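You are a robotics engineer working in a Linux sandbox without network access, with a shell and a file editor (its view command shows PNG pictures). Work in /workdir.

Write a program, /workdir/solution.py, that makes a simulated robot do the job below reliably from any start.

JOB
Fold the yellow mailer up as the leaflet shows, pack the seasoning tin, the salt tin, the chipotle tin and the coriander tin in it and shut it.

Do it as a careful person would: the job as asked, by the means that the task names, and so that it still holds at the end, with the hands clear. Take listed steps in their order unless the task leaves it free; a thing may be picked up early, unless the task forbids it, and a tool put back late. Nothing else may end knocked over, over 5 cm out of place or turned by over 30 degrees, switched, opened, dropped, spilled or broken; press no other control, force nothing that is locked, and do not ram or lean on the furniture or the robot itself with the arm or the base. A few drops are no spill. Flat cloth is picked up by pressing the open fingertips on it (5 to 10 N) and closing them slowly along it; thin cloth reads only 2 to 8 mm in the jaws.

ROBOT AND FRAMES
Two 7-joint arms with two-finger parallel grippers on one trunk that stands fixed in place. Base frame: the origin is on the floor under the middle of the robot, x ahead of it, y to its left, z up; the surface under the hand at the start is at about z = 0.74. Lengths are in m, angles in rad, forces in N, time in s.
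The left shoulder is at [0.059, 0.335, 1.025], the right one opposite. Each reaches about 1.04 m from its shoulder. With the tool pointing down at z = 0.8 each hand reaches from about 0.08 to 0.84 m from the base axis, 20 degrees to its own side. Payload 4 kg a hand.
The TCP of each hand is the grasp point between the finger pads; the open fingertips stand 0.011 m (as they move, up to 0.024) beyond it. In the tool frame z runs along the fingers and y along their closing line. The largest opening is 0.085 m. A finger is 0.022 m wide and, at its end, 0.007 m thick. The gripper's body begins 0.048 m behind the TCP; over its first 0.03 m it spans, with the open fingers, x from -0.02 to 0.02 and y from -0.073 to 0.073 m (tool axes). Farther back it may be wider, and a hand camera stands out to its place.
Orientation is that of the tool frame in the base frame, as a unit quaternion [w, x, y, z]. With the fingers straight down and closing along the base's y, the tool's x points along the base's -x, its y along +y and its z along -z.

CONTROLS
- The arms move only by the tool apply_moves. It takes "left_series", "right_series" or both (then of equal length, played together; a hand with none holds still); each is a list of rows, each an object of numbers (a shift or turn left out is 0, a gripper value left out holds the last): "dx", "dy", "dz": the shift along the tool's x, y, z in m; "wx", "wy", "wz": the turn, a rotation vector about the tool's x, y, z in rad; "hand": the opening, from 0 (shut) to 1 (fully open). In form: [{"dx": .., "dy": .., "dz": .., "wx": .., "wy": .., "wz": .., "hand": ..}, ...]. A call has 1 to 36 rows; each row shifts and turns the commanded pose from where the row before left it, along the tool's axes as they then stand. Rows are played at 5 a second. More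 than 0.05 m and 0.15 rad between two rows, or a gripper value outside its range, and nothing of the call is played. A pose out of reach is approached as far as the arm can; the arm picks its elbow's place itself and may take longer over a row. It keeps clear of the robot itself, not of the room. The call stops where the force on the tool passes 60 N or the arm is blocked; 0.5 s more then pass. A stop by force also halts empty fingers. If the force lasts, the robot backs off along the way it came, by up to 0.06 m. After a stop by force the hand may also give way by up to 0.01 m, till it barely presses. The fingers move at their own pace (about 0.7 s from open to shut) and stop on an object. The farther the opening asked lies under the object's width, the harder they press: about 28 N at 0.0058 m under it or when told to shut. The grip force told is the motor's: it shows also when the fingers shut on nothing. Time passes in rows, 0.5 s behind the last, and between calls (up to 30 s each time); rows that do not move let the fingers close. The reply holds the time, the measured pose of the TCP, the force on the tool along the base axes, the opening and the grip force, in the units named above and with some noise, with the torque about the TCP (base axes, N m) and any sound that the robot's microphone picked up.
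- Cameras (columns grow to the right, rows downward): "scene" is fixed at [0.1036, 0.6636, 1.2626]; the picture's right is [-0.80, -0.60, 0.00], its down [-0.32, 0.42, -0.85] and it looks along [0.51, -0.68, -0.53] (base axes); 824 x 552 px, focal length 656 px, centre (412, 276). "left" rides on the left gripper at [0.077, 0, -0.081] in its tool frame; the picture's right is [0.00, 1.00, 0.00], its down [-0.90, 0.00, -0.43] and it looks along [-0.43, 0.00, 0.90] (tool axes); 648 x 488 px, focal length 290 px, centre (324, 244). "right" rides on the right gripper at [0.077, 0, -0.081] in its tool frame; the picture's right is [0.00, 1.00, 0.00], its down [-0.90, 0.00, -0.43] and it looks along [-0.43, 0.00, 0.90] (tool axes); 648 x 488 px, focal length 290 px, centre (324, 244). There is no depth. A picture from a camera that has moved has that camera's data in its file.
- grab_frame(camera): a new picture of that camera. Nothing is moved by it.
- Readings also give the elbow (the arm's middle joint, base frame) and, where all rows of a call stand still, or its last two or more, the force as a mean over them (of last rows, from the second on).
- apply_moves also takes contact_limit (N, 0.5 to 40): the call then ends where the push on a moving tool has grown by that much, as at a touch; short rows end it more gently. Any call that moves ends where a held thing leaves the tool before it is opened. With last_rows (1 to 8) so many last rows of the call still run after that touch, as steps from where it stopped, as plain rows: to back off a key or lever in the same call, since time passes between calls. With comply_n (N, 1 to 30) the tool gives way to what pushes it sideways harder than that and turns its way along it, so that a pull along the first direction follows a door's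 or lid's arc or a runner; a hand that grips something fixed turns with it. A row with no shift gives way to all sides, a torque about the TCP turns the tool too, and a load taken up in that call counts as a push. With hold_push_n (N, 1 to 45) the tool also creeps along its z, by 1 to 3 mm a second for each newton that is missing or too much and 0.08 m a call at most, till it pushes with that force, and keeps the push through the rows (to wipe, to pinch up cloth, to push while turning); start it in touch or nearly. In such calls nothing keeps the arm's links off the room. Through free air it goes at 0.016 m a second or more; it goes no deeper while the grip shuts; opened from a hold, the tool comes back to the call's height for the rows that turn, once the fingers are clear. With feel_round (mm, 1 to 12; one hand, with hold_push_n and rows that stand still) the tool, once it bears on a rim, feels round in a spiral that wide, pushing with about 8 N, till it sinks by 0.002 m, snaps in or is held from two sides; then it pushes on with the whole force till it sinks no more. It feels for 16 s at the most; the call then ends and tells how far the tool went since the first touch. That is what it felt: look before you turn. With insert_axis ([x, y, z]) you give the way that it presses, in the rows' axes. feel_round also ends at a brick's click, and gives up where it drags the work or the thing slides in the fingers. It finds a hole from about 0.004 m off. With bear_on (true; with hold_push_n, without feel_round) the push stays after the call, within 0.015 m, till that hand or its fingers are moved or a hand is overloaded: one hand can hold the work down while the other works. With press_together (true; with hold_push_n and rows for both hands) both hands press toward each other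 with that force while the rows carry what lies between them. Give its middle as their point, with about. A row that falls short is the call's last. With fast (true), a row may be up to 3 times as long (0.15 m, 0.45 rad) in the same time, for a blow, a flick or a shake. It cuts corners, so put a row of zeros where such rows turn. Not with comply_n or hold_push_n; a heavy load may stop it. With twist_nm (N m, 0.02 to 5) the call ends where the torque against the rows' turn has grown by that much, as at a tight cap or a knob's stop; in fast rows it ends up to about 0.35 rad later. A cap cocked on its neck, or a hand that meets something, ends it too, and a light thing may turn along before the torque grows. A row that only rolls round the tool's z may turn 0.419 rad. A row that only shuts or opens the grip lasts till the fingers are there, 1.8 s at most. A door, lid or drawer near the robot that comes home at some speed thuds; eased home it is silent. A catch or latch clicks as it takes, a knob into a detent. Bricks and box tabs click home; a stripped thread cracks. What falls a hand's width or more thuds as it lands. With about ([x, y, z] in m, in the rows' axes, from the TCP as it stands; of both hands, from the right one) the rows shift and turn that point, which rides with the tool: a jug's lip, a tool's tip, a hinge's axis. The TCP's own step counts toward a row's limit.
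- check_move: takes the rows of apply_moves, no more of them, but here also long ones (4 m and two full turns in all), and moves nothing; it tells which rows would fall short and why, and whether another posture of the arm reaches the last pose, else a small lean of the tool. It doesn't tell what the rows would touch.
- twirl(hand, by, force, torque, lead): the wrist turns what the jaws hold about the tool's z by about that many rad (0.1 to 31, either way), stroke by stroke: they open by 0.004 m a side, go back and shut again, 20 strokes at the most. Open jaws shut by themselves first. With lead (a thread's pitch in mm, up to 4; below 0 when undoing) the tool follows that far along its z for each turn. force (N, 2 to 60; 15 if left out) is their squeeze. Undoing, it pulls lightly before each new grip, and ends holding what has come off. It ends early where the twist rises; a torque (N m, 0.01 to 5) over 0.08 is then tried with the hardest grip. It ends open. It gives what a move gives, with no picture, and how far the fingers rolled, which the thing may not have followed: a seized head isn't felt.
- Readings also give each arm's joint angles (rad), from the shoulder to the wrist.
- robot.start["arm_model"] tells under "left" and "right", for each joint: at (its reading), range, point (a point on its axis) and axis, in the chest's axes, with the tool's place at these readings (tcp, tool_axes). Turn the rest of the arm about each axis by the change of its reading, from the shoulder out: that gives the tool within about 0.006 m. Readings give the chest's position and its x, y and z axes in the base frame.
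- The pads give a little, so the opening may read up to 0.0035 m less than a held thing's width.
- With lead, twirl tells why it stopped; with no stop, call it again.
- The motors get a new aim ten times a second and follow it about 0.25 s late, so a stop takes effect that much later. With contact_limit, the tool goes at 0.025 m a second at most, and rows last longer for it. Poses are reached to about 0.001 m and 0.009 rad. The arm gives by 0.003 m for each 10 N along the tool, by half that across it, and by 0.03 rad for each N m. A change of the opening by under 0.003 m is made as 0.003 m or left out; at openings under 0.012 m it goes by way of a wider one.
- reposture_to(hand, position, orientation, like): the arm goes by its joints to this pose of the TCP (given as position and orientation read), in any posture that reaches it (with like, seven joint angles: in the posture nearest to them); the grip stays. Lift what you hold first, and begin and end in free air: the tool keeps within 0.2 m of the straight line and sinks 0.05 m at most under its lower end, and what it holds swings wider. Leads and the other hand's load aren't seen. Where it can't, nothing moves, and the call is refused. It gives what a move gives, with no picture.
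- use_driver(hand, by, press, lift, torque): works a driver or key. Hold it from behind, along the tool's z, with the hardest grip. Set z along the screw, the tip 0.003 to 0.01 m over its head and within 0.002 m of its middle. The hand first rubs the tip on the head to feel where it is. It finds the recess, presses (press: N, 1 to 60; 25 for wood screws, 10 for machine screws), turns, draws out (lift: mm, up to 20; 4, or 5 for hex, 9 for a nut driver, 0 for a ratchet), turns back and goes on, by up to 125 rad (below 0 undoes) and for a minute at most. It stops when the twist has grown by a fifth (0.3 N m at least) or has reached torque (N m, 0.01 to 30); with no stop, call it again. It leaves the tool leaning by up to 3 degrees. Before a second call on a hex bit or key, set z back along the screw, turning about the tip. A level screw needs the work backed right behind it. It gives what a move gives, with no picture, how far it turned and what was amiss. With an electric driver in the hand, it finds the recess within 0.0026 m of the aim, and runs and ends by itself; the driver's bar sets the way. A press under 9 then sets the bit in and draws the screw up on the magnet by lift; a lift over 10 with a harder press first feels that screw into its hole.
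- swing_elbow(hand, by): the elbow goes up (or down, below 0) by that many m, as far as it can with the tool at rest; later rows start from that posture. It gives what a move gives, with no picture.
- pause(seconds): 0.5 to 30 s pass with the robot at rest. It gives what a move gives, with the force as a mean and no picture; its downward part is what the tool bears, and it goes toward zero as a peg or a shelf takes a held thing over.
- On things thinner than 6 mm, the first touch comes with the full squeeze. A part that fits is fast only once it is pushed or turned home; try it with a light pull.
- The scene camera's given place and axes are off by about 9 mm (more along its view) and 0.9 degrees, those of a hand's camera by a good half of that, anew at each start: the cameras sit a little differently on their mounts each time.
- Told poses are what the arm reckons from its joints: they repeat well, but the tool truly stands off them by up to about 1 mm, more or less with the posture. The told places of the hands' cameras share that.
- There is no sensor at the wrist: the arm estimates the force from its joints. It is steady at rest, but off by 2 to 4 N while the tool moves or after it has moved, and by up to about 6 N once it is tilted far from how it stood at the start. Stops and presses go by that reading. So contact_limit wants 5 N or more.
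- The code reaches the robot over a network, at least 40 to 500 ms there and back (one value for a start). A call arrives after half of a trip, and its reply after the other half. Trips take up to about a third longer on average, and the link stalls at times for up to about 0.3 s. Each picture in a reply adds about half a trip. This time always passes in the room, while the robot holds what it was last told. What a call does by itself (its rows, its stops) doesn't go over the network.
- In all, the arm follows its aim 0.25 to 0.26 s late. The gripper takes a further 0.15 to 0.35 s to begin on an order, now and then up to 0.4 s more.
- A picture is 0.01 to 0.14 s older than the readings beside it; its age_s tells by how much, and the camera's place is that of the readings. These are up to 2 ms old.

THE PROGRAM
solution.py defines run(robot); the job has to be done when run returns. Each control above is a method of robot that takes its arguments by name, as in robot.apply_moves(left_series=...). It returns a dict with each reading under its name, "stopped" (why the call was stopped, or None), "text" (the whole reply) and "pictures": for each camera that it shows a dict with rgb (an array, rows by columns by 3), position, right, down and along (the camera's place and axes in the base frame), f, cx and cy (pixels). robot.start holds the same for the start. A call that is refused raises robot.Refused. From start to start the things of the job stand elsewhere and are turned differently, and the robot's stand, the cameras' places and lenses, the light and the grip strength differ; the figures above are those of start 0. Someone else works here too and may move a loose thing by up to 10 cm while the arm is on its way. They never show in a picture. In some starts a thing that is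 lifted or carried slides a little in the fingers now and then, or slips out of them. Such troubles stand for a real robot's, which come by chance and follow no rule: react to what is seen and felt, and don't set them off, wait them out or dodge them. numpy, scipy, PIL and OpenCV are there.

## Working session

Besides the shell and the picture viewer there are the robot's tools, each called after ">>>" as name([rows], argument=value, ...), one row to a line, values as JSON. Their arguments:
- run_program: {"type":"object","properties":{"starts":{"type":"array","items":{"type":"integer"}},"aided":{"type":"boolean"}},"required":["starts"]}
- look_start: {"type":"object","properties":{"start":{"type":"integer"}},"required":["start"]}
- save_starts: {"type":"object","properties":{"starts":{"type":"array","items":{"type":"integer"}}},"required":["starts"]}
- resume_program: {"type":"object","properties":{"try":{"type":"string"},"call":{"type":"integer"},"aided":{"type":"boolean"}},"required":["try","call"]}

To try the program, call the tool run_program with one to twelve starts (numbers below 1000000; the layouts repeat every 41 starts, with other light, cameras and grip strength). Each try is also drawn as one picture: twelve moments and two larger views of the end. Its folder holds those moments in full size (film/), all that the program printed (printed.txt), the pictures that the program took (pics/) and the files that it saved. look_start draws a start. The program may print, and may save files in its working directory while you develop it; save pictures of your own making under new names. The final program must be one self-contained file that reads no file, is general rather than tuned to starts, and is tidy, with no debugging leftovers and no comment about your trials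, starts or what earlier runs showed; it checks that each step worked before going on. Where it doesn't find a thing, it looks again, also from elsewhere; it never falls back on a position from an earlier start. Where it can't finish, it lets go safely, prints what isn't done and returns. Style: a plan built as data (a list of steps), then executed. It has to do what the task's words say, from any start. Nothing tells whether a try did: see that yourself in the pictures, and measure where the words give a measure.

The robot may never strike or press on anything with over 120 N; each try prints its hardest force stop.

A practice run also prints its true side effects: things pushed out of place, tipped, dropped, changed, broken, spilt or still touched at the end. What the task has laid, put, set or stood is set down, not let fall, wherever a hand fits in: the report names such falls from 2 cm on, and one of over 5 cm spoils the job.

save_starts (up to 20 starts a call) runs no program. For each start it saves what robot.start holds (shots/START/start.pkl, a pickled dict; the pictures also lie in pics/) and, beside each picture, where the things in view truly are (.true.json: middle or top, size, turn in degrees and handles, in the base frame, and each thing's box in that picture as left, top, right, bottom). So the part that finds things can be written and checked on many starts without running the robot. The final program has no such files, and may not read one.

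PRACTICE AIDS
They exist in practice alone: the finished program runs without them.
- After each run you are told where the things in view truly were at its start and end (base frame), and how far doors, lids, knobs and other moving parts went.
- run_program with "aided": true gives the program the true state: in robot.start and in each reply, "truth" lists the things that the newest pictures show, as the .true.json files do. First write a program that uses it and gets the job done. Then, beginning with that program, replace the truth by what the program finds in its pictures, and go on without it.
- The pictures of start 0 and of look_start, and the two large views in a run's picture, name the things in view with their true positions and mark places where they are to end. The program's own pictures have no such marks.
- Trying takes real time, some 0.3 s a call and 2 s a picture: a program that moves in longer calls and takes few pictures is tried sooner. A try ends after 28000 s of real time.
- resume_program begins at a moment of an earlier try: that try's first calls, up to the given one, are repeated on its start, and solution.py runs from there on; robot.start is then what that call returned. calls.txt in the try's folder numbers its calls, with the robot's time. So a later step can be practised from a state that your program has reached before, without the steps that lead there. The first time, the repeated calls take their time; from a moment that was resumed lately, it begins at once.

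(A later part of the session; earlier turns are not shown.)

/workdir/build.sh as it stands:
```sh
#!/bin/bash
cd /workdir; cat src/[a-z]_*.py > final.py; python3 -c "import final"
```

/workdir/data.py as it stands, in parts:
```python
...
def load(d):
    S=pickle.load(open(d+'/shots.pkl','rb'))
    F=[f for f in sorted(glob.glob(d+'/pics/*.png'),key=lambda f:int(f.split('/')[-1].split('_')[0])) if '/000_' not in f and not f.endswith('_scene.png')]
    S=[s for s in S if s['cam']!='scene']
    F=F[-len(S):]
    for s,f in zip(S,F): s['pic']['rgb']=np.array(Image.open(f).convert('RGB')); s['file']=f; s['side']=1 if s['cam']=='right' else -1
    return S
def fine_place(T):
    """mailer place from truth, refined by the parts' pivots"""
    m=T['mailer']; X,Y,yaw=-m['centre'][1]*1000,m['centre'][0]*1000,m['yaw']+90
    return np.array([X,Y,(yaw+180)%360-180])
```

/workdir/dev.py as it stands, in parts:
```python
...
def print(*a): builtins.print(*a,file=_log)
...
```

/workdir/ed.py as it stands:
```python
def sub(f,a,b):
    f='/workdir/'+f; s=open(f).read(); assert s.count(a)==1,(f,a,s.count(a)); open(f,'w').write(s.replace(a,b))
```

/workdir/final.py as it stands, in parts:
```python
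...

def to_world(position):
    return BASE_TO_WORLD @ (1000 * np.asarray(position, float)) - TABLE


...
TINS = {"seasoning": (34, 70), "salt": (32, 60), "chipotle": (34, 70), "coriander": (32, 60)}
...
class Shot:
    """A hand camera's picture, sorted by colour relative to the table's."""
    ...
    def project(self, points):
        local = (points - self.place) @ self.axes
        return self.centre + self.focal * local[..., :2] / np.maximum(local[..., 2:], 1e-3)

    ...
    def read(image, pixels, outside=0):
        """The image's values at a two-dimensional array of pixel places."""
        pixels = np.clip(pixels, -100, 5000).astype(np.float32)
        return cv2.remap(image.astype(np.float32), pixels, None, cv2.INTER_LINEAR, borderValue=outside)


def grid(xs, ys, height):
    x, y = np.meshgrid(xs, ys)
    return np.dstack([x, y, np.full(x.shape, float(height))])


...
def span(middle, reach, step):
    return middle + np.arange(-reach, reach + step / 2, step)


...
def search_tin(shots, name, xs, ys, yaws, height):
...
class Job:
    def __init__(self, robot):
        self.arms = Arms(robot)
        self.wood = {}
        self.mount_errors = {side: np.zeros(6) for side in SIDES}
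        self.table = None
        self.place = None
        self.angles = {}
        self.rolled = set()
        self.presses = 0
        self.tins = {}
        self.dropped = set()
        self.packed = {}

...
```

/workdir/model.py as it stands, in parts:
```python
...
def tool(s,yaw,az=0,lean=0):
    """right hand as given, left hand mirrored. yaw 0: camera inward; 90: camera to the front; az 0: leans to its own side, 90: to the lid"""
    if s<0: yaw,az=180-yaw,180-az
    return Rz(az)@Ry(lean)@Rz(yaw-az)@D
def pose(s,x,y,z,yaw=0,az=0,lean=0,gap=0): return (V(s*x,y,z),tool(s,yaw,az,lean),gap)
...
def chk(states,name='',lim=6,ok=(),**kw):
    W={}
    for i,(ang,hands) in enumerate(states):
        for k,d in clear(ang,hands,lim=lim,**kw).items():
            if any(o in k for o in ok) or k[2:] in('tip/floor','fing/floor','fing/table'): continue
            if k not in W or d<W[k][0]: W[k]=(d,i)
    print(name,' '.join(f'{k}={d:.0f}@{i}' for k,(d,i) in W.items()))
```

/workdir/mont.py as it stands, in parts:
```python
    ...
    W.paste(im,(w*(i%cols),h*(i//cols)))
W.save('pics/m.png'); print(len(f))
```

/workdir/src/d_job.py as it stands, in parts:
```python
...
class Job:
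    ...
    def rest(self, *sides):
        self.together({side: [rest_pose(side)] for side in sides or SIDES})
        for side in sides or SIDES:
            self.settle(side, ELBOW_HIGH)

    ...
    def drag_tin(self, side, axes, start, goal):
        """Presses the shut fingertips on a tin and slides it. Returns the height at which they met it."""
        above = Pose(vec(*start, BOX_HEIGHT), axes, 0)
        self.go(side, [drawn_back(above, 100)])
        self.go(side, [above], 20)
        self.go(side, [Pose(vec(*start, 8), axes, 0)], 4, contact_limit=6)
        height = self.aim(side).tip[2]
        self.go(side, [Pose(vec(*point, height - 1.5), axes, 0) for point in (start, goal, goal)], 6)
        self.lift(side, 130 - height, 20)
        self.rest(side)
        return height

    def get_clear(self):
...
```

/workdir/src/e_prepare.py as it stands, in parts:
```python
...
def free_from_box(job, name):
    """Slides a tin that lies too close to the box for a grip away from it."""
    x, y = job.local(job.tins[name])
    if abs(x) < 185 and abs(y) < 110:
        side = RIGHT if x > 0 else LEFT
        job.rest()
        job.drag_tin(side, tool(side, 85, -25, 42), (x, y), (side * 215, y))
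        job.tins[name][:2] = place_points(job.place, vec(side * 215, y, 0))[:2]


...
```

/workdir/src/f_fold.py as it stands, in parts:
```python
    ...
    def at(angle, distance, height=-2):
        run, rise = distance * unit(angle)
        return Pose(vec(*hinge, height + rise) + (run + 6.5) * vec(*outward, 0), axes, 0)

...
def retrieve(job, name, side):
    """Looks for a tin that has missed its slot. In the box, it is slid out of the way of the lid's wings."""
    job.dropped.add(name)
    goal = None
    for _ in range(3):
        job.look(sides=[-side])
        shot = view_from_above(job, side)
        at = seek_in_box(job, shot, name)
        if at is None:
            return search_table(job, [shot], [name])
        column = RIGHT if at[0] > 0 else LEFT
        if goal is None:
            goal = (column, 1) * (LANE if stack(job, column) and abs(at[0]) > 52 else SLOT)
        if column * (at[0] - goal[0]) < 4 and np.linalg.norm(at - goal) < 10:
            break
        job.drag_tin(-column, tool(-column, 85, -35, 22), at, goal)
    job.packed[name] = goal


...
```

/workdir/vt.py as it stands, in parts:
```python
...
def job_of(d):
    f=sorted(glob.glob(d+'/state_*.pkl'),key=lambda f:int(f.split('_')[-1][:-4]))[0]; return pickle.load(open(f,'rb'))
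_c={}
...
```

```bash
cd /workdir && python3 - <<'E'
from ed import sub
sub('src/e_prepare.py','tool(side, 85, -25, 42)','tool(side, 0, -20, 36)')
sub('src/d_job.py','''        """Presses the shut fingertips on a tin and slides it. Returns the height at which they met it."""''','''        """Presses the shut fingertips on a tin and slides it."""''')
sub('src/d_job.py','height - 1.5','height - 2.5')
sub('src/d_job.py','''        self.rest(side)
        return height
''','''        self.rest(side)
''')
sub('src/f_fold.py','''        if column * (at[0] - goal[0]) < 4 and np.linalg.norm(at - goal) < 10:
            break
        job.drag_tin(-column, tool(-column, 85, -35, 22), at, goal)
''','''        if -10 < column * (at[0] - goal[0]) < 4 and at[1] > -5:
            break
        job.drag_tin(-column, tool(-column, 85, -35, 22), at, np.maximum(goal, (-np.inf, at[1])))
''')
sub('src/f_fold.py','np.maximum(goal, (-np.inf, at[1]))','(goal[0], max(goal[1], at[1]))')
E
./build.sh; cat > /tmp/t.py <<'E'
import sys; sys.path.insert(0,'/workdir')
from model import *
A={'front':90,'back':88}
for n in 'RL': A.update({'outer'+n:90,'top'+n:83,'inner'+n:97,'fear'+n:90,'bear'+n:90})
def back(p,d): return (p[0]-d*p[1][:,2],p[1],p[2])
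for az,lean in ((-20,36),(-25,42),(-35,42)):
  for x,y in ((106,0),(110,25),(110,-25),(130,35),(180,0)):
    p=pose(1,x,y,59,0,az,lean)
    chk([(A,{1:back(p,d)}) for d in (100,50,0)]+[(A,{1:pose(1,x,y,z,0,az,lean)}) for z in (40,22)],f'{az} {lean} out {x},{y}')
E
python3 /tmp/t.py
```

```text
-20 36 out 106,0 
-20 36 out 110,25 
-20 36 out 110,-25 
-20 36 out 130,35 
-20 36 out 180,0 
-25 42 out 106,0 
-25 42 out 110,25 
-25 42 out 110,-25 
-25 42 out 130,35 
-25 42 out 180,0 
-35 42 out 106,0 
-35 42 out 110,25 
-35 42 out 110,-25 R.reach=-246@1
-35 42 out 130,35 
-35 42 out 180,0 
```

```bash
cd /workdir && echo '[{"state":"068_start46/state_366.pkl","seasoning":[60],"salt":[150],"chipotle":[122],"coriander":[64]},{"state":"068_start22/state_330.pkl","seasoning":[95],"salt":[35],"chipotle":[84],"coriander":[108]}]' > par.json
```

```text
(no output)
```

>>> resume_program(try="068_start46", call=366, aided=true)

```text
start 46: the program ran to its end; ended at 1347 s after 371 calls; force stops 0; side effects: gift seasoning was dropped, not set down; gift chipotle was dropped, not set down; seasoning tin was let fall 8 cm into its place; chipotle tin was let fall 8 cm into its place; picture: runs/074_start46/film.png
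truly, at the start (base frame, m): yellow mailer middle [0.459, 0.107, 0.741], turned 42.0 degrees; seasoning tin middle [0.562, 0.384, 0.749], turned 27.0 degrees; yellow mailer inside top [0.457, 0.11, 0.743], turned 42.0 degrees; salt tin middle [0.654, 0.295, 0.749], turned -79.0 degrees; chipotle tin middle [0.632, -0.076, 0.749], turned -115.0 degrees; coriander tin middle [0.623, -0.232, 0.749], turned 80.0 degrees; yellow mailer left front ear middle [0.434, -0.024, 0.741], turned to -0.0 degrees (shut 90.0, open 0.0); yellow mailer right lid wing middle [0.424, 0.291, 0.741], turned to 0.0 degrees (shut 90.0, open 0.0); yellow mailer right back ear middle [0.485, 0.238, 0.741], turned to 0.0 degrees (shut 90.0, open 0.0); yellow mailer front wall middle [0.514, 0.048, 0.741], turned to 0.0 degrees (shut 90.0, open 0.0); yellow mailer right inner wall middle [0.593, 0.229, 0.741], turned to -0.0 degrees (shut 90.0, open 0.0); yellow mailer right wall top middle [0.57, 0.208, 0.741], turned to -0.0 degrees (shut 90.0, open 0.0); yellow mailer right outer wall middle [0.546, 0.186, 0.741], turned to -0.0 degrees (shut 90.0, open 0.0); yellow mailer left outer wall middle [0.373, 0.028, 0.741], turned to -0.0 degrees (shut 90.0, open 0.0); yellow mailer lid middle [0.352, 0.225, 0.741], turned to -0.0 degrees (shut 90.0, open 0.0); yellow mailer left wall top middle [0.349, 0.006, 0.741], turned to -0.0 degrees (shut 90.0, open 0.0)
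truly, at the end (base frame, m): yellow mailer middle [0.446, -0.031, 0.741], turned -66.0 degrees; seasoning tin middle [0.447, -0.01, 0.752], turned -64.0 degrees; yellow mailer inside top [0.449, -0.029, 0.743], turned -66.0 degrees; salt tin middle [0.441, -0.002, 0.77], turned -61.0 degrees; chipotle tin middle [0.493, -0.128, 0.757], turned 98.0 degrees; coriander tin middle [0.419, -0.418, 0.749], turned 80.0 degrees; yellow mailer left lid wing middle [0.453, 0.079, 0.85], turned to 1.4 degrees (shut 90.0, open 0.0); yellow mailer right lid wing middle [0.532, -0.101, 0.85], turned to -1.1 degrees (shut 90.0, open 0.0); yellow mailer tuck flap middle [0.492, -0.011, 0.925], turned to 0.1 degrees (shut 90.0, open 0.0); yellow mailer right wall top middle [0.48, -0.109, 0.799], turned to 91.0 degrees (shut 90.0, open 0.0); yellow mailer right front ear middle [0.453, -0.121, 0.769], turned to 89.4 degrees (shut 90.0, open 0.0); yellow mailer right outer wall middle [0.481, -0.112, 0.771], turned to 89.5 degrees (shut 90.0, open 0.0); yellow mailer right inner wall middle [0.478, -0.106, 0.771], turned to 88.3 degrees (shut 90.0, open 0.0); yellow mailer left wall top middle [0.412, 0.047, 0.799], turned to 93.3 degrees (shut 90.0, open 0.0); yellow mailer lid middle [0.492, -0.011, 0.849], turned to -0.7 degrees (shut 90.0, open 0.0); yellow mailer right back ear middle [0.506, -0.098, 0.769], turned to 89.4 degrees (shut 90.0, open 0.0)
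truly, parts that move: yellow mailer left front ear turns from 90 (shut) to 0 (open) degrees: -0 at the start, -27.4 to 147.9 on the way, 89.4 at the end; yellow mailer right lid wing turns from 90 (shut) to 0 (open) degrees: 0 at the start, -5.9 to 0.2 on the way, -1.1 at the end; yellow mailer right back ear turns from 90 (shut) to 0 (open) degrees: 0 at the start, -27.8 to 145.3 on the way, 89.4 at the end; yellow mailer front wall turns from 90 (shut) to 0 (open) degrees: 0 at the start, 0 to 148 on the way, 89.5 at the end; yellow mailer right inner wall turns from 90 (shut) to 0 (open) degrees: -0 at the start, -0 to 110.1 on the way, 88.3 at the end; yellow mailer right wall top turns from 90 (shut) to 0 (open) degrees: -0 at the start, -0.8 to 98.2 on the way, 91 at the end; yellow mailer right outer wall turns from 90 (shut) to 0 (open) degrees: -0 at the start, -0 to 90.4 on the way, 89.5 at the end; yellow mailer left outer wall turns from 90 (shut) to 0 (open) degrees: -0 at the start, -0 to 90.5 on the way, 89.5 at the end
```

>>> resume_program(try="068_start22", call=330, aided=true)

```text
start 22: the program ran to its end; ended at 1473 s after 534 calls; force stops 0; side effects: gift salt was dropped, not set down; gift chipotle was dropped, not set down; salt tin was let fall 5 cm into its place; chipotle tin was let fall 6 cm into its place; picture: runs/075_start22/film.png
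truly, at the start (base frame, m): yellow mailer middle [0.435, -0.095, 0.741], turned -101.0 degrees; seasoning tin middle [0.468, 0.294, 0.749], turned -104.0 degrees; yellow mailer inside top [0.439, -0.096, 0.743], turned -101.0 degrees; salt tin middle [0.642, 0.161, 0.749], turned -12.0 degrees; chipotle tin middle [0.672, -0.3, 0.749], turned -146.0 degrees; coriander tin middle [0.717, -0.379, 0.749], turned 99.0 degrees; yellow mailer right back ear middle [0.492, -0.216, 0.741], turned to 0.0 degrees (shut 90.0, open 0.0); yellow mailer right lid wing middle [0.573, -0.222, 0.741], turned to 0.0 degrees (shut 90.0, open 0.0); yellow mailer right inner wall middle [0.4, -0.273, 0.741], turned to -0.0 degrees (shut 90.0, open 0.0); yellow mailer right wall top middle [0.406, -0.242, 0.741], turned to -0.0 degrees (shut 90.0, open 0.0); yellow mailer left inner wall middle [0.469, 0.083, 0.741], turned to -0.0 degrees (shut 90.0, open 0.0); yellow mailer left wall top middle [0.463, 0.052, 0.741], turned to -0.0 degrees (shut 90.0, open 0.0); yellow mailer right outer wall middle [0.412, -0.211, 0.741], turned to -0.0 degrees (shut 90.0, open 0.0); yellow mailer left outer wall middle [0.457, 0.02, 0.741], turned to -0.0 degrees (shut 90.0, open 0.0); yellow mailer left front ear middle [0.378, 0.025, 0.741], turned to -0.0 degrees (shut 90.0, open 0.0); yellow mailer left back ear middle [0.533, -0.005, 0.741], turned to 0.0 degrees (shut 90.0, open 0.0)
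truly, at the end (base frame, m): yellow mailer middle [0.46, -0.161, 0.741], turned -81.0 degrees; seasoning tin middle [0.458, -0.162, 0.752], turned 95.0 degrees; yellow mailer inside top [0.464, -0.16, 0.743], turned -81.0 degrees; salt tin middle [0.463, -0.128, 0.752], turned -85.0 degrees; chipotle tin middle [0.479, -0.199, 0.752], turned 95.0 degrees; coriander tin middle [0.085, -0.157, 0.062], turned 132.0 degrees; yellow mailer tuck flap middle [0.516, -0.152, 0.925], turned to 0.0 degrees (shut 90.0, open 0.0); yellow mailer right lid wing middle [0.529, -0.249, 0.85], turned to -1.2 degrees (shut 90.0, open 0.0); yellow mailer lid middle [0.513, -0.152, 0.849], turned to -1.4 degrees (shut 90.0, open 0.0); yellow mailer right wall top middle [0.473, -0.245, 0.799], turned to 93.0 degrees (shut 90.0, open 0.0); yellow mailer right front ear middle [0.445, -0.249, 0.769], turned to 89.4 degrees (shut 90.0, open 0.0); yellow mailer right inner wall middle [0.473, -0.241, 0.771], turned to 86.3 degrees (shut 90.0, open 0.0); yellow mailer right outer wall middle [0.474, -0.248, 0.771], turned to 89.5 degrees (shut 90.0, open 0.0); yellow mailer front wall middle [0.409, -0.169, 0.77], turned to 89.4 degrees (shut 90.0, open 0.0); yellow mailer left lid wing middle [0.497, -0.055, 0.85], turned to 1.3 degrees (shut 90.0, open 0.0); yellow mailer right back ear middle [0.502, -0.24, 0.769], turned to 89.4 degrees (shut 90.0, open 0.0)
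truly, parts that move: yellow mailer right back ear turns from 90 (shut) to 0 (open) degrees: 0 at the start, 0 to 89.4 on the way, 89.4 at the end; yellow mailer right lid wing turns from 90 (shut) to 0 (open) degrees: 0 at the start, -1.2 to 0 on the way, -1.2 at the end; yellow mailer right inner wall turns from 90 (shut) to 0 (open) degrees: -0 at the start, -0 to 86.3 on the way, 86.3 at the end; yellow mailer right wall top turns from 90 (shut) to 0 (open) degrees: -0 at the start, -0 to 93 on the way, 93 at the end; yellow mailer left inner wall turns from 90 (shut) to 0 (open) degrees: -0 at the start, -0 to 85.2 on the way, 85.2 at the end; yellow mailer left wall top turns from 90 (shut) to 0 (open) degrees: -0 at the start, -0 to 94.1 on the way, 94 at the end; yellow mailer right outer wall turns from 90 (shut) to 0 (open) degrees: -0 at the start, -0 to 89.5 on the way, 89.5 at the end; yellow mailer left outer wall turns from 90 (shut) to 0 (open) degrees: -0 at the start, -0 to 89.5 on the way, 89.5 at the end
```

```bash
cd /workdir && for r in 074 075; do ./L $r | grep -v "look#\|thud\|tin#.*None\|merits\|^#.* ok" | cut -c1-130; done
```

```text
== runs/074_start46
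DROP seasoning 60 hand -1
 tin#389 seasoning [-59.4 463.7 11 ] true [-60 467 11] 0.752 0
 seek [-47 0.8] true seasoning [-47 4] z 12 yaw 8 tilt 0
 drag 1 [-47 0.8] [-25 3] None
 tin#399 seasoning [-54.2 463.9 11.8] true [-55 467 11] 0.752 0
 seek [-42 1.6] true seasoning [-43 5] z 12 yaw 7 tilt 0
 drag 1 [-42 1.6] [-25 3] None
 tin#409 seasoning [-52.3 463 11 ] true [-52 467 11] 0.752 0
 seek [-40 0.5] true seasoning [-39 4] z 12 yaw 7 tilt 0
 drag 1 [-40 0.5] [-25 3] None
 after pack seasoning [-39 4] z 12 yaw 7 tilt 0 packed [-25 3]
DROP salt 150 hand -1
 seek None true salt [-145 14] z 9 yaw 86 tilt 0
 after pack salt [-145 14] z 9 yaw 86 tilt 0 packed None
 drag -1 [-145.7 14.4] [-215 14.4] None
 seek [-51.6 16.4] true salt [-123 2] z 9 yaw -19 tilt 0
 drag 1 [-51.6 16.4] [-25 16.4] None
 seek None true salt [-123 2] z 9 yaw -19 tilt 0
 after pack salt [-123 2] z 9 yaw -19 tilt 0 packed None
 drag -1 [-122.4 3.7] [-215 3.7] None
 after pack salt [-324 26] z 9 yaw -25 tilt 0 packed None
pack the salt tin: the mailer is not seen as it should be
 MOVED 84
 tin#535 salt [ 12.8 455.1 28.8] true [ 17 446 29] 0.77 0
 MOVED 47
 tin#542 salt [ 18 451.8 28.8] true [ 17 446 29] 0.77 0
 seek [-9 9.4] true salt [-12 4] z 30 yaw 6 tilt 0
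 drag 1 [-9 9.4] [-25 9.4] None
 tin#555 salt [ 2.3 446.6 28.8] true [ 2 441 29] 0.77 0
 seek [-25.6 11.2] true salt [-28 6] z 30 yaw 5 tilt 0
 after pack salt [-28 6] z 30 yaw 5 tilt 0 packed [-25 3]
DROP chipotle 122 hand 1
 seek None true chipotle [107 3] z 17 yaw -15 tilt 88
 after pack chipotle [107 3] z 17 yaw -15 tilt 88 packed None
 after pack chipotle [108 3] z 17 yaw -16 tilt 88 packed None
pack the chipotle tin: the chipotle tin is not in sight
 after pack chipotle [108 3] z 17 yaw -16 tilt 88 packed None
pack the chipotle tin: the chipotle tin is not in sight
 after pack chipotle [108 3] z 17 yaw -16 tilt 88 packed None
pack the chipotle tin: the chipotle tin is not in sight
 after pack chipotle [108 3] z 17 yaw -16 tilt 88 packed None
pack the chipotle tin: the chipotle tin is not in sight
 after pack chipotle [108 3] z 17 yaw -16 tilt 88 packed None
pack the chipotle tin: the chipotle tin is not in sight
#737 t=1346 615s pack the chipotle tin FAILED Fr=3 Fl=4 
END seasoning [-19 8] z 12 yaw 2 tilt 0
END salt [-29 6] z 30 yaw 5 tilt 0
END chipotle [108 3] z 17 yaw -16 tilt 88
END coriander [ 344 -181] z 9 yaw -34 tilt 0
== runs/075_start22
 tin#335 seasoning [-296 466 -14.2] true [-294 468 -14] 0.749 0
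DROP seasoning 95 hand -1
 seek None true seasoning [-179 -28] z 9 yaw -89 tilt 0
 after pack seasoning [-179 -28] z 9 yaw -89 tilt 0 packed None
 drag -1 [-181.1 -28.4] [-215 -28.4] None
 after pack seasoning [-25 0] z 12 yaw 0 tilt 0 packed [-25 3]
DROP salt 35 hand -1
 tin#398 salt [-47.8 484.5 12.2] true [-42 475 12] 0.77 0
 tin#402 salt [-39.8 479.6 11 ] true [-42 475 12] 0.77 0
 seek [-27.2 11.6] true salt [-29 7] z 30 yaw 13 tilt 0
 after pack salt [-29 7] z 30 yaw 13 tilt 0 packed [-25 3]
DROP chipotle 84 hand 1
 tin#420 chipotle [-44.6 477.7 -90 ] true [ 46 477 -3] 0.76 88
 seek [61.1 10 ] true chipotle [57 10] z 20 yaw -2 tilt 88
 drag -1 [61.1 10 ] [25 10] None
 seek [16.2 13.9] true chipotle [34 12] z 12 yaw -2 tilt 180
 after pack chipotle [34 12] z 12 yaw -2 tilt 180 packed [25 3]
DROP coriander 108 hand 1
 seek [-60.4 27.7] true coriander [ 176 -379] z -678 yaw 43 tilt 88
 drag 1 [-60.4 27.7] [-49 27.7] None
 seek None true coriander [ 174 -384] z -678 yaw 43 tilt 88
 after pack coriander [ 174 -384] z -678 yaw 43 tilt 88 packed None
 tin#474 coriander OV [ 23.1 473.3 -4.4] true [157 85 222] 0.062 88
 drag 1 [34.4 2.5] [215 2.5] None
 tin#498 coriander OV [200.5 476.2 3.2] true [157 85 222] 0.062 88
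 tin#515 coriander OV [198.5 475.8 5.7] true [157 85 222] 0.062 88
 tin#532 coriander OV [199.2 475 4.4] true [157 85 222] 0.062 88
 after pack coriander [ 174 -384] z -678 yaw 43 tilt 88 packed None
pack the coriander tin: the coriander tin does not stay in its place
look at the mailer: the mailer is not seen as it should be
 tin#560 coriander OV [-589.6 688.2 88.2] true [157 85 222] 0.062 88
 tin#574 coriander OV [201 469.5 0 ] true [157 85 222] 0.062 88
 tin#591 coriander OV [-589.5 689.2 -90 ] true [157 85 222] 0.062 88
 tin#605 coriander OV [201 469.5 0 ] true [157 85 222] 0.062 88
 after pack coriander [ 174 -384] z -678 yaw 43 tilt 88 packed None
pack the coriander tin: the coriander tin does not stay in its place
look at the mailer: the mailer is not seen as it should be
 tin#633 coriander OV [198.7 477.1 5.7] true [157 85 222] 0.062 88
 tin#656 coriander OV [197.7 471.6 5.7] true [157 85 222] 0.062 88
 tin#670 coriander OV [200.2 471.1 6.3] true [157 85 222] 0.062 88
 tin#684 coriander OV [-570 535.5 0 ] true [157 85 222] 0.062 88
 after pack coriander [ 174 -384] z -678 yaw 43 tilt 88 packed None
pack the coriander tin: the coriander tin does not stay in its place
look at the mailer: the mailer is not seen as it should be
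 tin#718 coriander OV [198 470.7 5.2] true [157 85 222] 0.062 88
 tin#732 coriander OV [200.2 476.2 0 ] true [157 85 222] 0.062 88
 tin#746 coriander OV [200.5 476.2 3.2] true [157 85 222] 0.062 88
 tin#769 coriander OV [197.8 470.9 6.3] true [157 85 222] 0.062 88
 after pack coriander [ 174 -384] z -678 yaw 43 tilt 88 packed None
pack the coriander tin: the coriander tin does not stay in its place
look at the mailer: the mailer is not seen as it should be
 tin#794 coriander OV [200.3 476.2 3.6] true [157 85 222] 0.062 88
 tin#808 coriander OV [200.4 470 3.8] true [157 85 222] 0.062 88
 tin#825 coriander OV [198.6 475 6.3] true [157 85 222] 0.062 88
 tin#848 coriander OV [198 474.2 4.4] true [157 85 222] 0.062 88
 after pack coriander [ 174 -384] z -678 yaw 43 tilt 88 packed None
pack the coriander tin: the coriander tin does not stay in its place
look at the mailer: the mailer is not seen as it should be
#864 t=1473 1039s pack the coriander tin FAILED Fr=8 Fl=3 
END seasoning [174 -11] z 12 yaw 6 tilt 0
END salt [139 -6] z 12 yaw 6 tilt 0
END chipotle [210 11] z 12 yaw 6 tilt 180
END coriander [ 174 -384] z -678 yaw 43 tilt 88
```

```bash
cd /workdir && sed -n '/DROP salt/,/MOVED 84/p' runs/074_start46/log.txt | cut -c1-120 | tr -s ' '; ./J 074_start46 484 520 | sed 's/r tip.*l tip/l/' | cut -c1-70 | paste - - 
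```

```text
DROP salt 150 hand -1
 tin#433 salt None true [-158. 470. 269.] 0.749 0
 look#434 [-11. 464. 3.] RBE=89 RI=88(97) RT=91(83)
 tin#437 salt None true [-158. 470. 269.] 0.749 0
 seek None true salt [-145. 14.] z 9 yaw 86 tilt 0
 after pack salt [-145. 14.] z 9 yaw 86 tilt 0 packed None
 look#439 [-11. 464. 3.] LT=93(83) RI=88(97) RT=91(83)
 *** #443 stopped in row 10 (left hand): the force on the tool changed by as much as was asked; the commanded pose now
 drag -1 [-145.7 14.4] [-215. 14.4] None
 look#456 [-11. 464. 3.] ERR[-1.6 1.3 0.5] LI=86(97) LT=93(83) RT=91(83)
 *** #457 heard: thud
 *** #457 stopped in row 9 (left hand): the held thing left the tool; the commanded pose is now the measured one
 tin#461 salt None true [-128. 457. 166.] 0.749 0
 look#462 [ -4. 465. 5.] LT=93(83) RI=88(97) RT=91(83)
 tin#468 salt None true [-128. 457. 166.] 0.749 0
 seek [-51.6 16.4] true salt [-123. 2.] z 9 yaw -19 tilt 0
 *** #471 stopped in row 12 (right hand): the force on the tool changed by as much as was asked; the commanded pose no
 drag 1 [-51.6 16.4] [-25. 16.4] None
 look#475 [ -4. 465. 5.] LT=93(83) RI=88(97) RT=91(83)
 tin#478 salt None true [-128. 457. 166.] 0.749 0
 seek None true salt [-123. 2.] z 9 yaw -19 tilt 0
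 after pack salt [-123. 2.] z 9 yaw -19 tilt 0 packed None
 look#480 [ -4. 465. 5.] ERR[-0.8 1.9 0.4] LT=93(83) RI=88(97) RT=91(83)
 *** #484 stopped in row 11 (left hand): the force on the tool changed by as much as was asked; the commanded pose now
 drag -1 [-122.4 3.7] [-215. 3.7] None
 look#501 [ -1. 429. 29.] ERR[ -3.8 37.9 -23.6] LI=86(97) LT=93(83) RT=91(83)
 after pack salt [-324. 26.] z 9 yaw -25 tilt 0 packed None
pack the salt tin: the mailer is not seen as it should be
 MOVED 84
484 app l [-127 460 24] F [2 1 1]	485 app l [-219 450 22] F [ 3 0 -2]
486 app l [-219 450 127] F [ 2 1 -3]	487 app l [-202 428 190] F [-0 0 -2]
489 app l [-218 451 115] F [-1 -1 -2]	491 app l [-271 465 189] F [-1 -0 -3]
493 app l [-191 453 115] F [-1 -0 -2]	495 app l [-191 452 45] F [-1 -1 -0]
497 app l [-191 452 4] F [-1 -1 -1]	498 app l [-191 452 5] F [-1 -1 -3]
499 app l [-191 452 34] F [-0 -0 -3]	500 app l [-205 448 40] F [-0 0 -2]
502 app l [-329 464 40] F [ 0 -2 -2]	503 app l [-329 464 19] F [-1 -1 -1]
504 app l [-329 464 3] F [-1 -1 -0]	505 app l [-329 464 2] F [-0 -1 -1]
506 app l [-329 464 104] F [-0 -1 -3]	508 app l [-270 465 190] F [ 0 -1 -3]
509 app l [-269 466 189] F [ 0 -1 -3]	510 app l [-269 466 189] F [ 0 -1 -3]
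511 app l [-270 465 260] F [ 0 -1 -2]	512 app l [-269 466 259] F [ 0 -1 -2]
513 app l [-279 420 299] F [-0 1 -3]	514 rep l [-280 420 300] F [ 1 -1 -2]
515 app l [-280 420 300] F [ 0 -1 -1]	516 rep l [-280 420 300] F [ 1 -1 -1]
517 app l [-219 420 240] F [ 1 0 -1]	
```

```bash
cd /workdir && grep -A6 "DROP chipotle" runs/074_start46/log.txt | cut -c1-100; cat > /tmp/t.py <<'E'
import sys; sys.path.insert(0,'/workdir')
import pickle,data,glob
from final import *
J=pickle.load(open('runs/068_start46/state_366.pkl','rb'))
S=[s for s in data.load('runs/074_start46') if s['side']==1 and s['truth'].get('chipotle tin',{}).get('tilt')==88][:6]
cols=[]
for s in S[1:]:
    c=(128,493); print(s['n'])
    sh=Shot(s['pic'],s['side'],J['wood'][s['side']],J['mount_errors'][s['side']])
    px=sh.project(grid(span(c[0],66,.5),span(c[1],66,.5)[::-1],25))
    rgb=sh.read(s['pic']['rgb'],px)
    m=np.dstack([sh.read(a,px)*255 for a in (sh.lids['chipotle']&~sh.board,sh.metal>.15,~sh.wood&~sh.board)])
    cols.append(np.vstack([np.uint8(rgb),np.uint8(m)]))
cv2.imwrite('pics/m.png',np.hstack(cols)[...,::-1])
E
python3 /tmp/t.py
```

```text
DROP chipotle 122 hand 1
  tin#573 chipotle None true [128. 493. 188.] 0.757 88
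  look#574 [ 31. 446.  24.] ERR[ 0.3  1.9 -0.6]  RI=88(97) RT=91(83)
  tin#580 chipotle None true [128. 493. 188.] 0.757 88
  seek None true chipotle [107.   3.] z 17 yaw -15 tilt 88
  tin#580 chipotle None true [128. 493. 188.] 0.757 88
  tin#580 chipotle OV None true [128. 493. 188.] 0.757 88
576
581
584
587
590
```

View /workdir/pics/m.png

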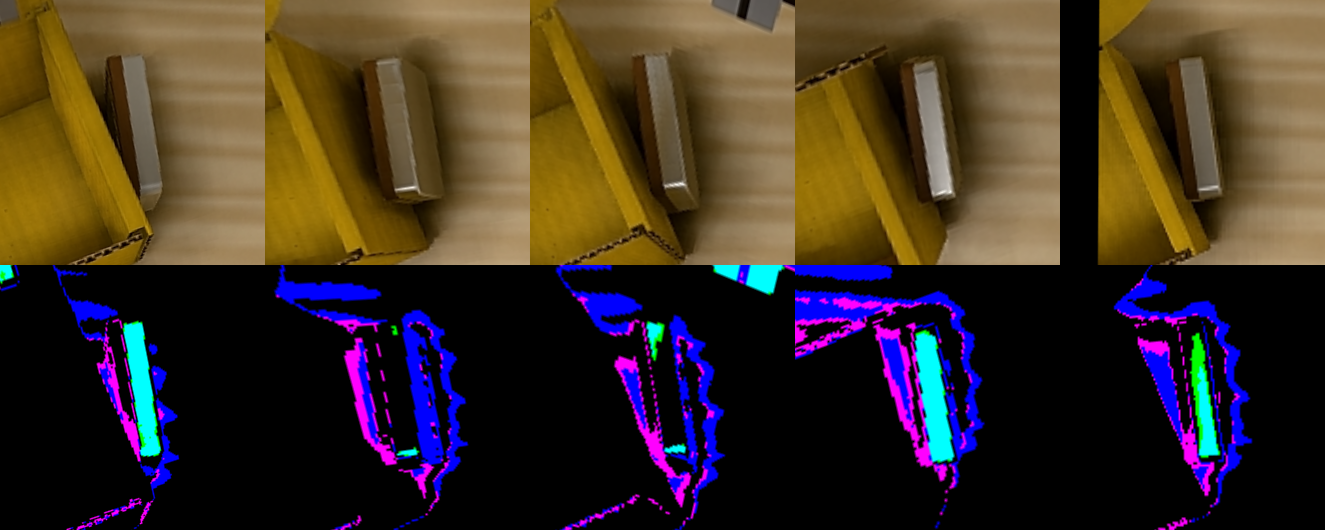

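```bash
cd /workdir && cat > /tmp/t.py <<'E'
import sys; sys.path.insert(0,'/workdir')
import pickle,data,glob,time
from final import *
import collections
R=collections.defaultdict(list)
for d in sorted(glob.glob('runs/068_start*'))+['runs/073_start22','runs/074_start46','runs/075_start22']:
    base=d.replace(d[5:8],'068'); J=pickle.load(open(sorted(glob.glob(base+'/state_*'))[0],'rb'))
    for s in data.load(d):
        T=s['truth']
        if 'mailer' not in T: continue
        P=data.fine_place(T); pos=to_world(s['pic']['position'])
        if abs(pos[0]-P[0])>75 or not 170<pos[2]<270 or abs(pos[1]-P[1]+85)>25 or not any(k.endswith('tin') and abs(t['centre'][1]*1000+P[0])<70 for k,t in T.items()): continue
        sh=Shot(s['pic'],s['side'],J['wood'][s['side']],J['mount_errors'][s['side']])
        for name in TINS:
            t=T.get(name+' tin'); inside=t and abs(t['centre'][1]*1000+P[0])<80 and t['centre'][2]>.7
            if inside and t['tilt']: continue
            top=inside and not any(k.endswith('tin') and o['centre'][2]>t['centre'][2]+.01 and abs(o['centre'][1]-t['centre'][1])<.02 for k,o in T.items())
            if inside and not top: continue
            x,y,yaw=search_tin([sh],name,span(P[0],95,3),span(P[1],65,3),span(0,90,12),30).place
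            tin=search_tin([sh],name,span(x,55,1),span(y,55,1),span(yaw,10,1.25),30)
            if not inside and abs(tin.place[0]-P[0])>80: continue
            R[name,bool(inside)].append(round(float(tin.score),2))
for k,v in sorted(R.items()): v=sorted(v); print(k,len(v),v[:5] if k[1] else v[-6:])
E
python3 /tmp/t.py
```

```text
('chipotle', False) 34 [0.42, 0.44, 0.44, 0.44, 0.47, 0.5]
('chipotle', True) 29 [0.63, 0.65, 0.65, 0.65, 0.65]
('coriander', True) 12 [0.7, 0.83, 0.85, 0.86, 0.86]
('salt', True) 44 [0.61, 0.63, 0.63, 0.64, 0.65]
('seasoning', True) 44 [0.32, 0.32, 0.63, 0.67, 0.67]
```

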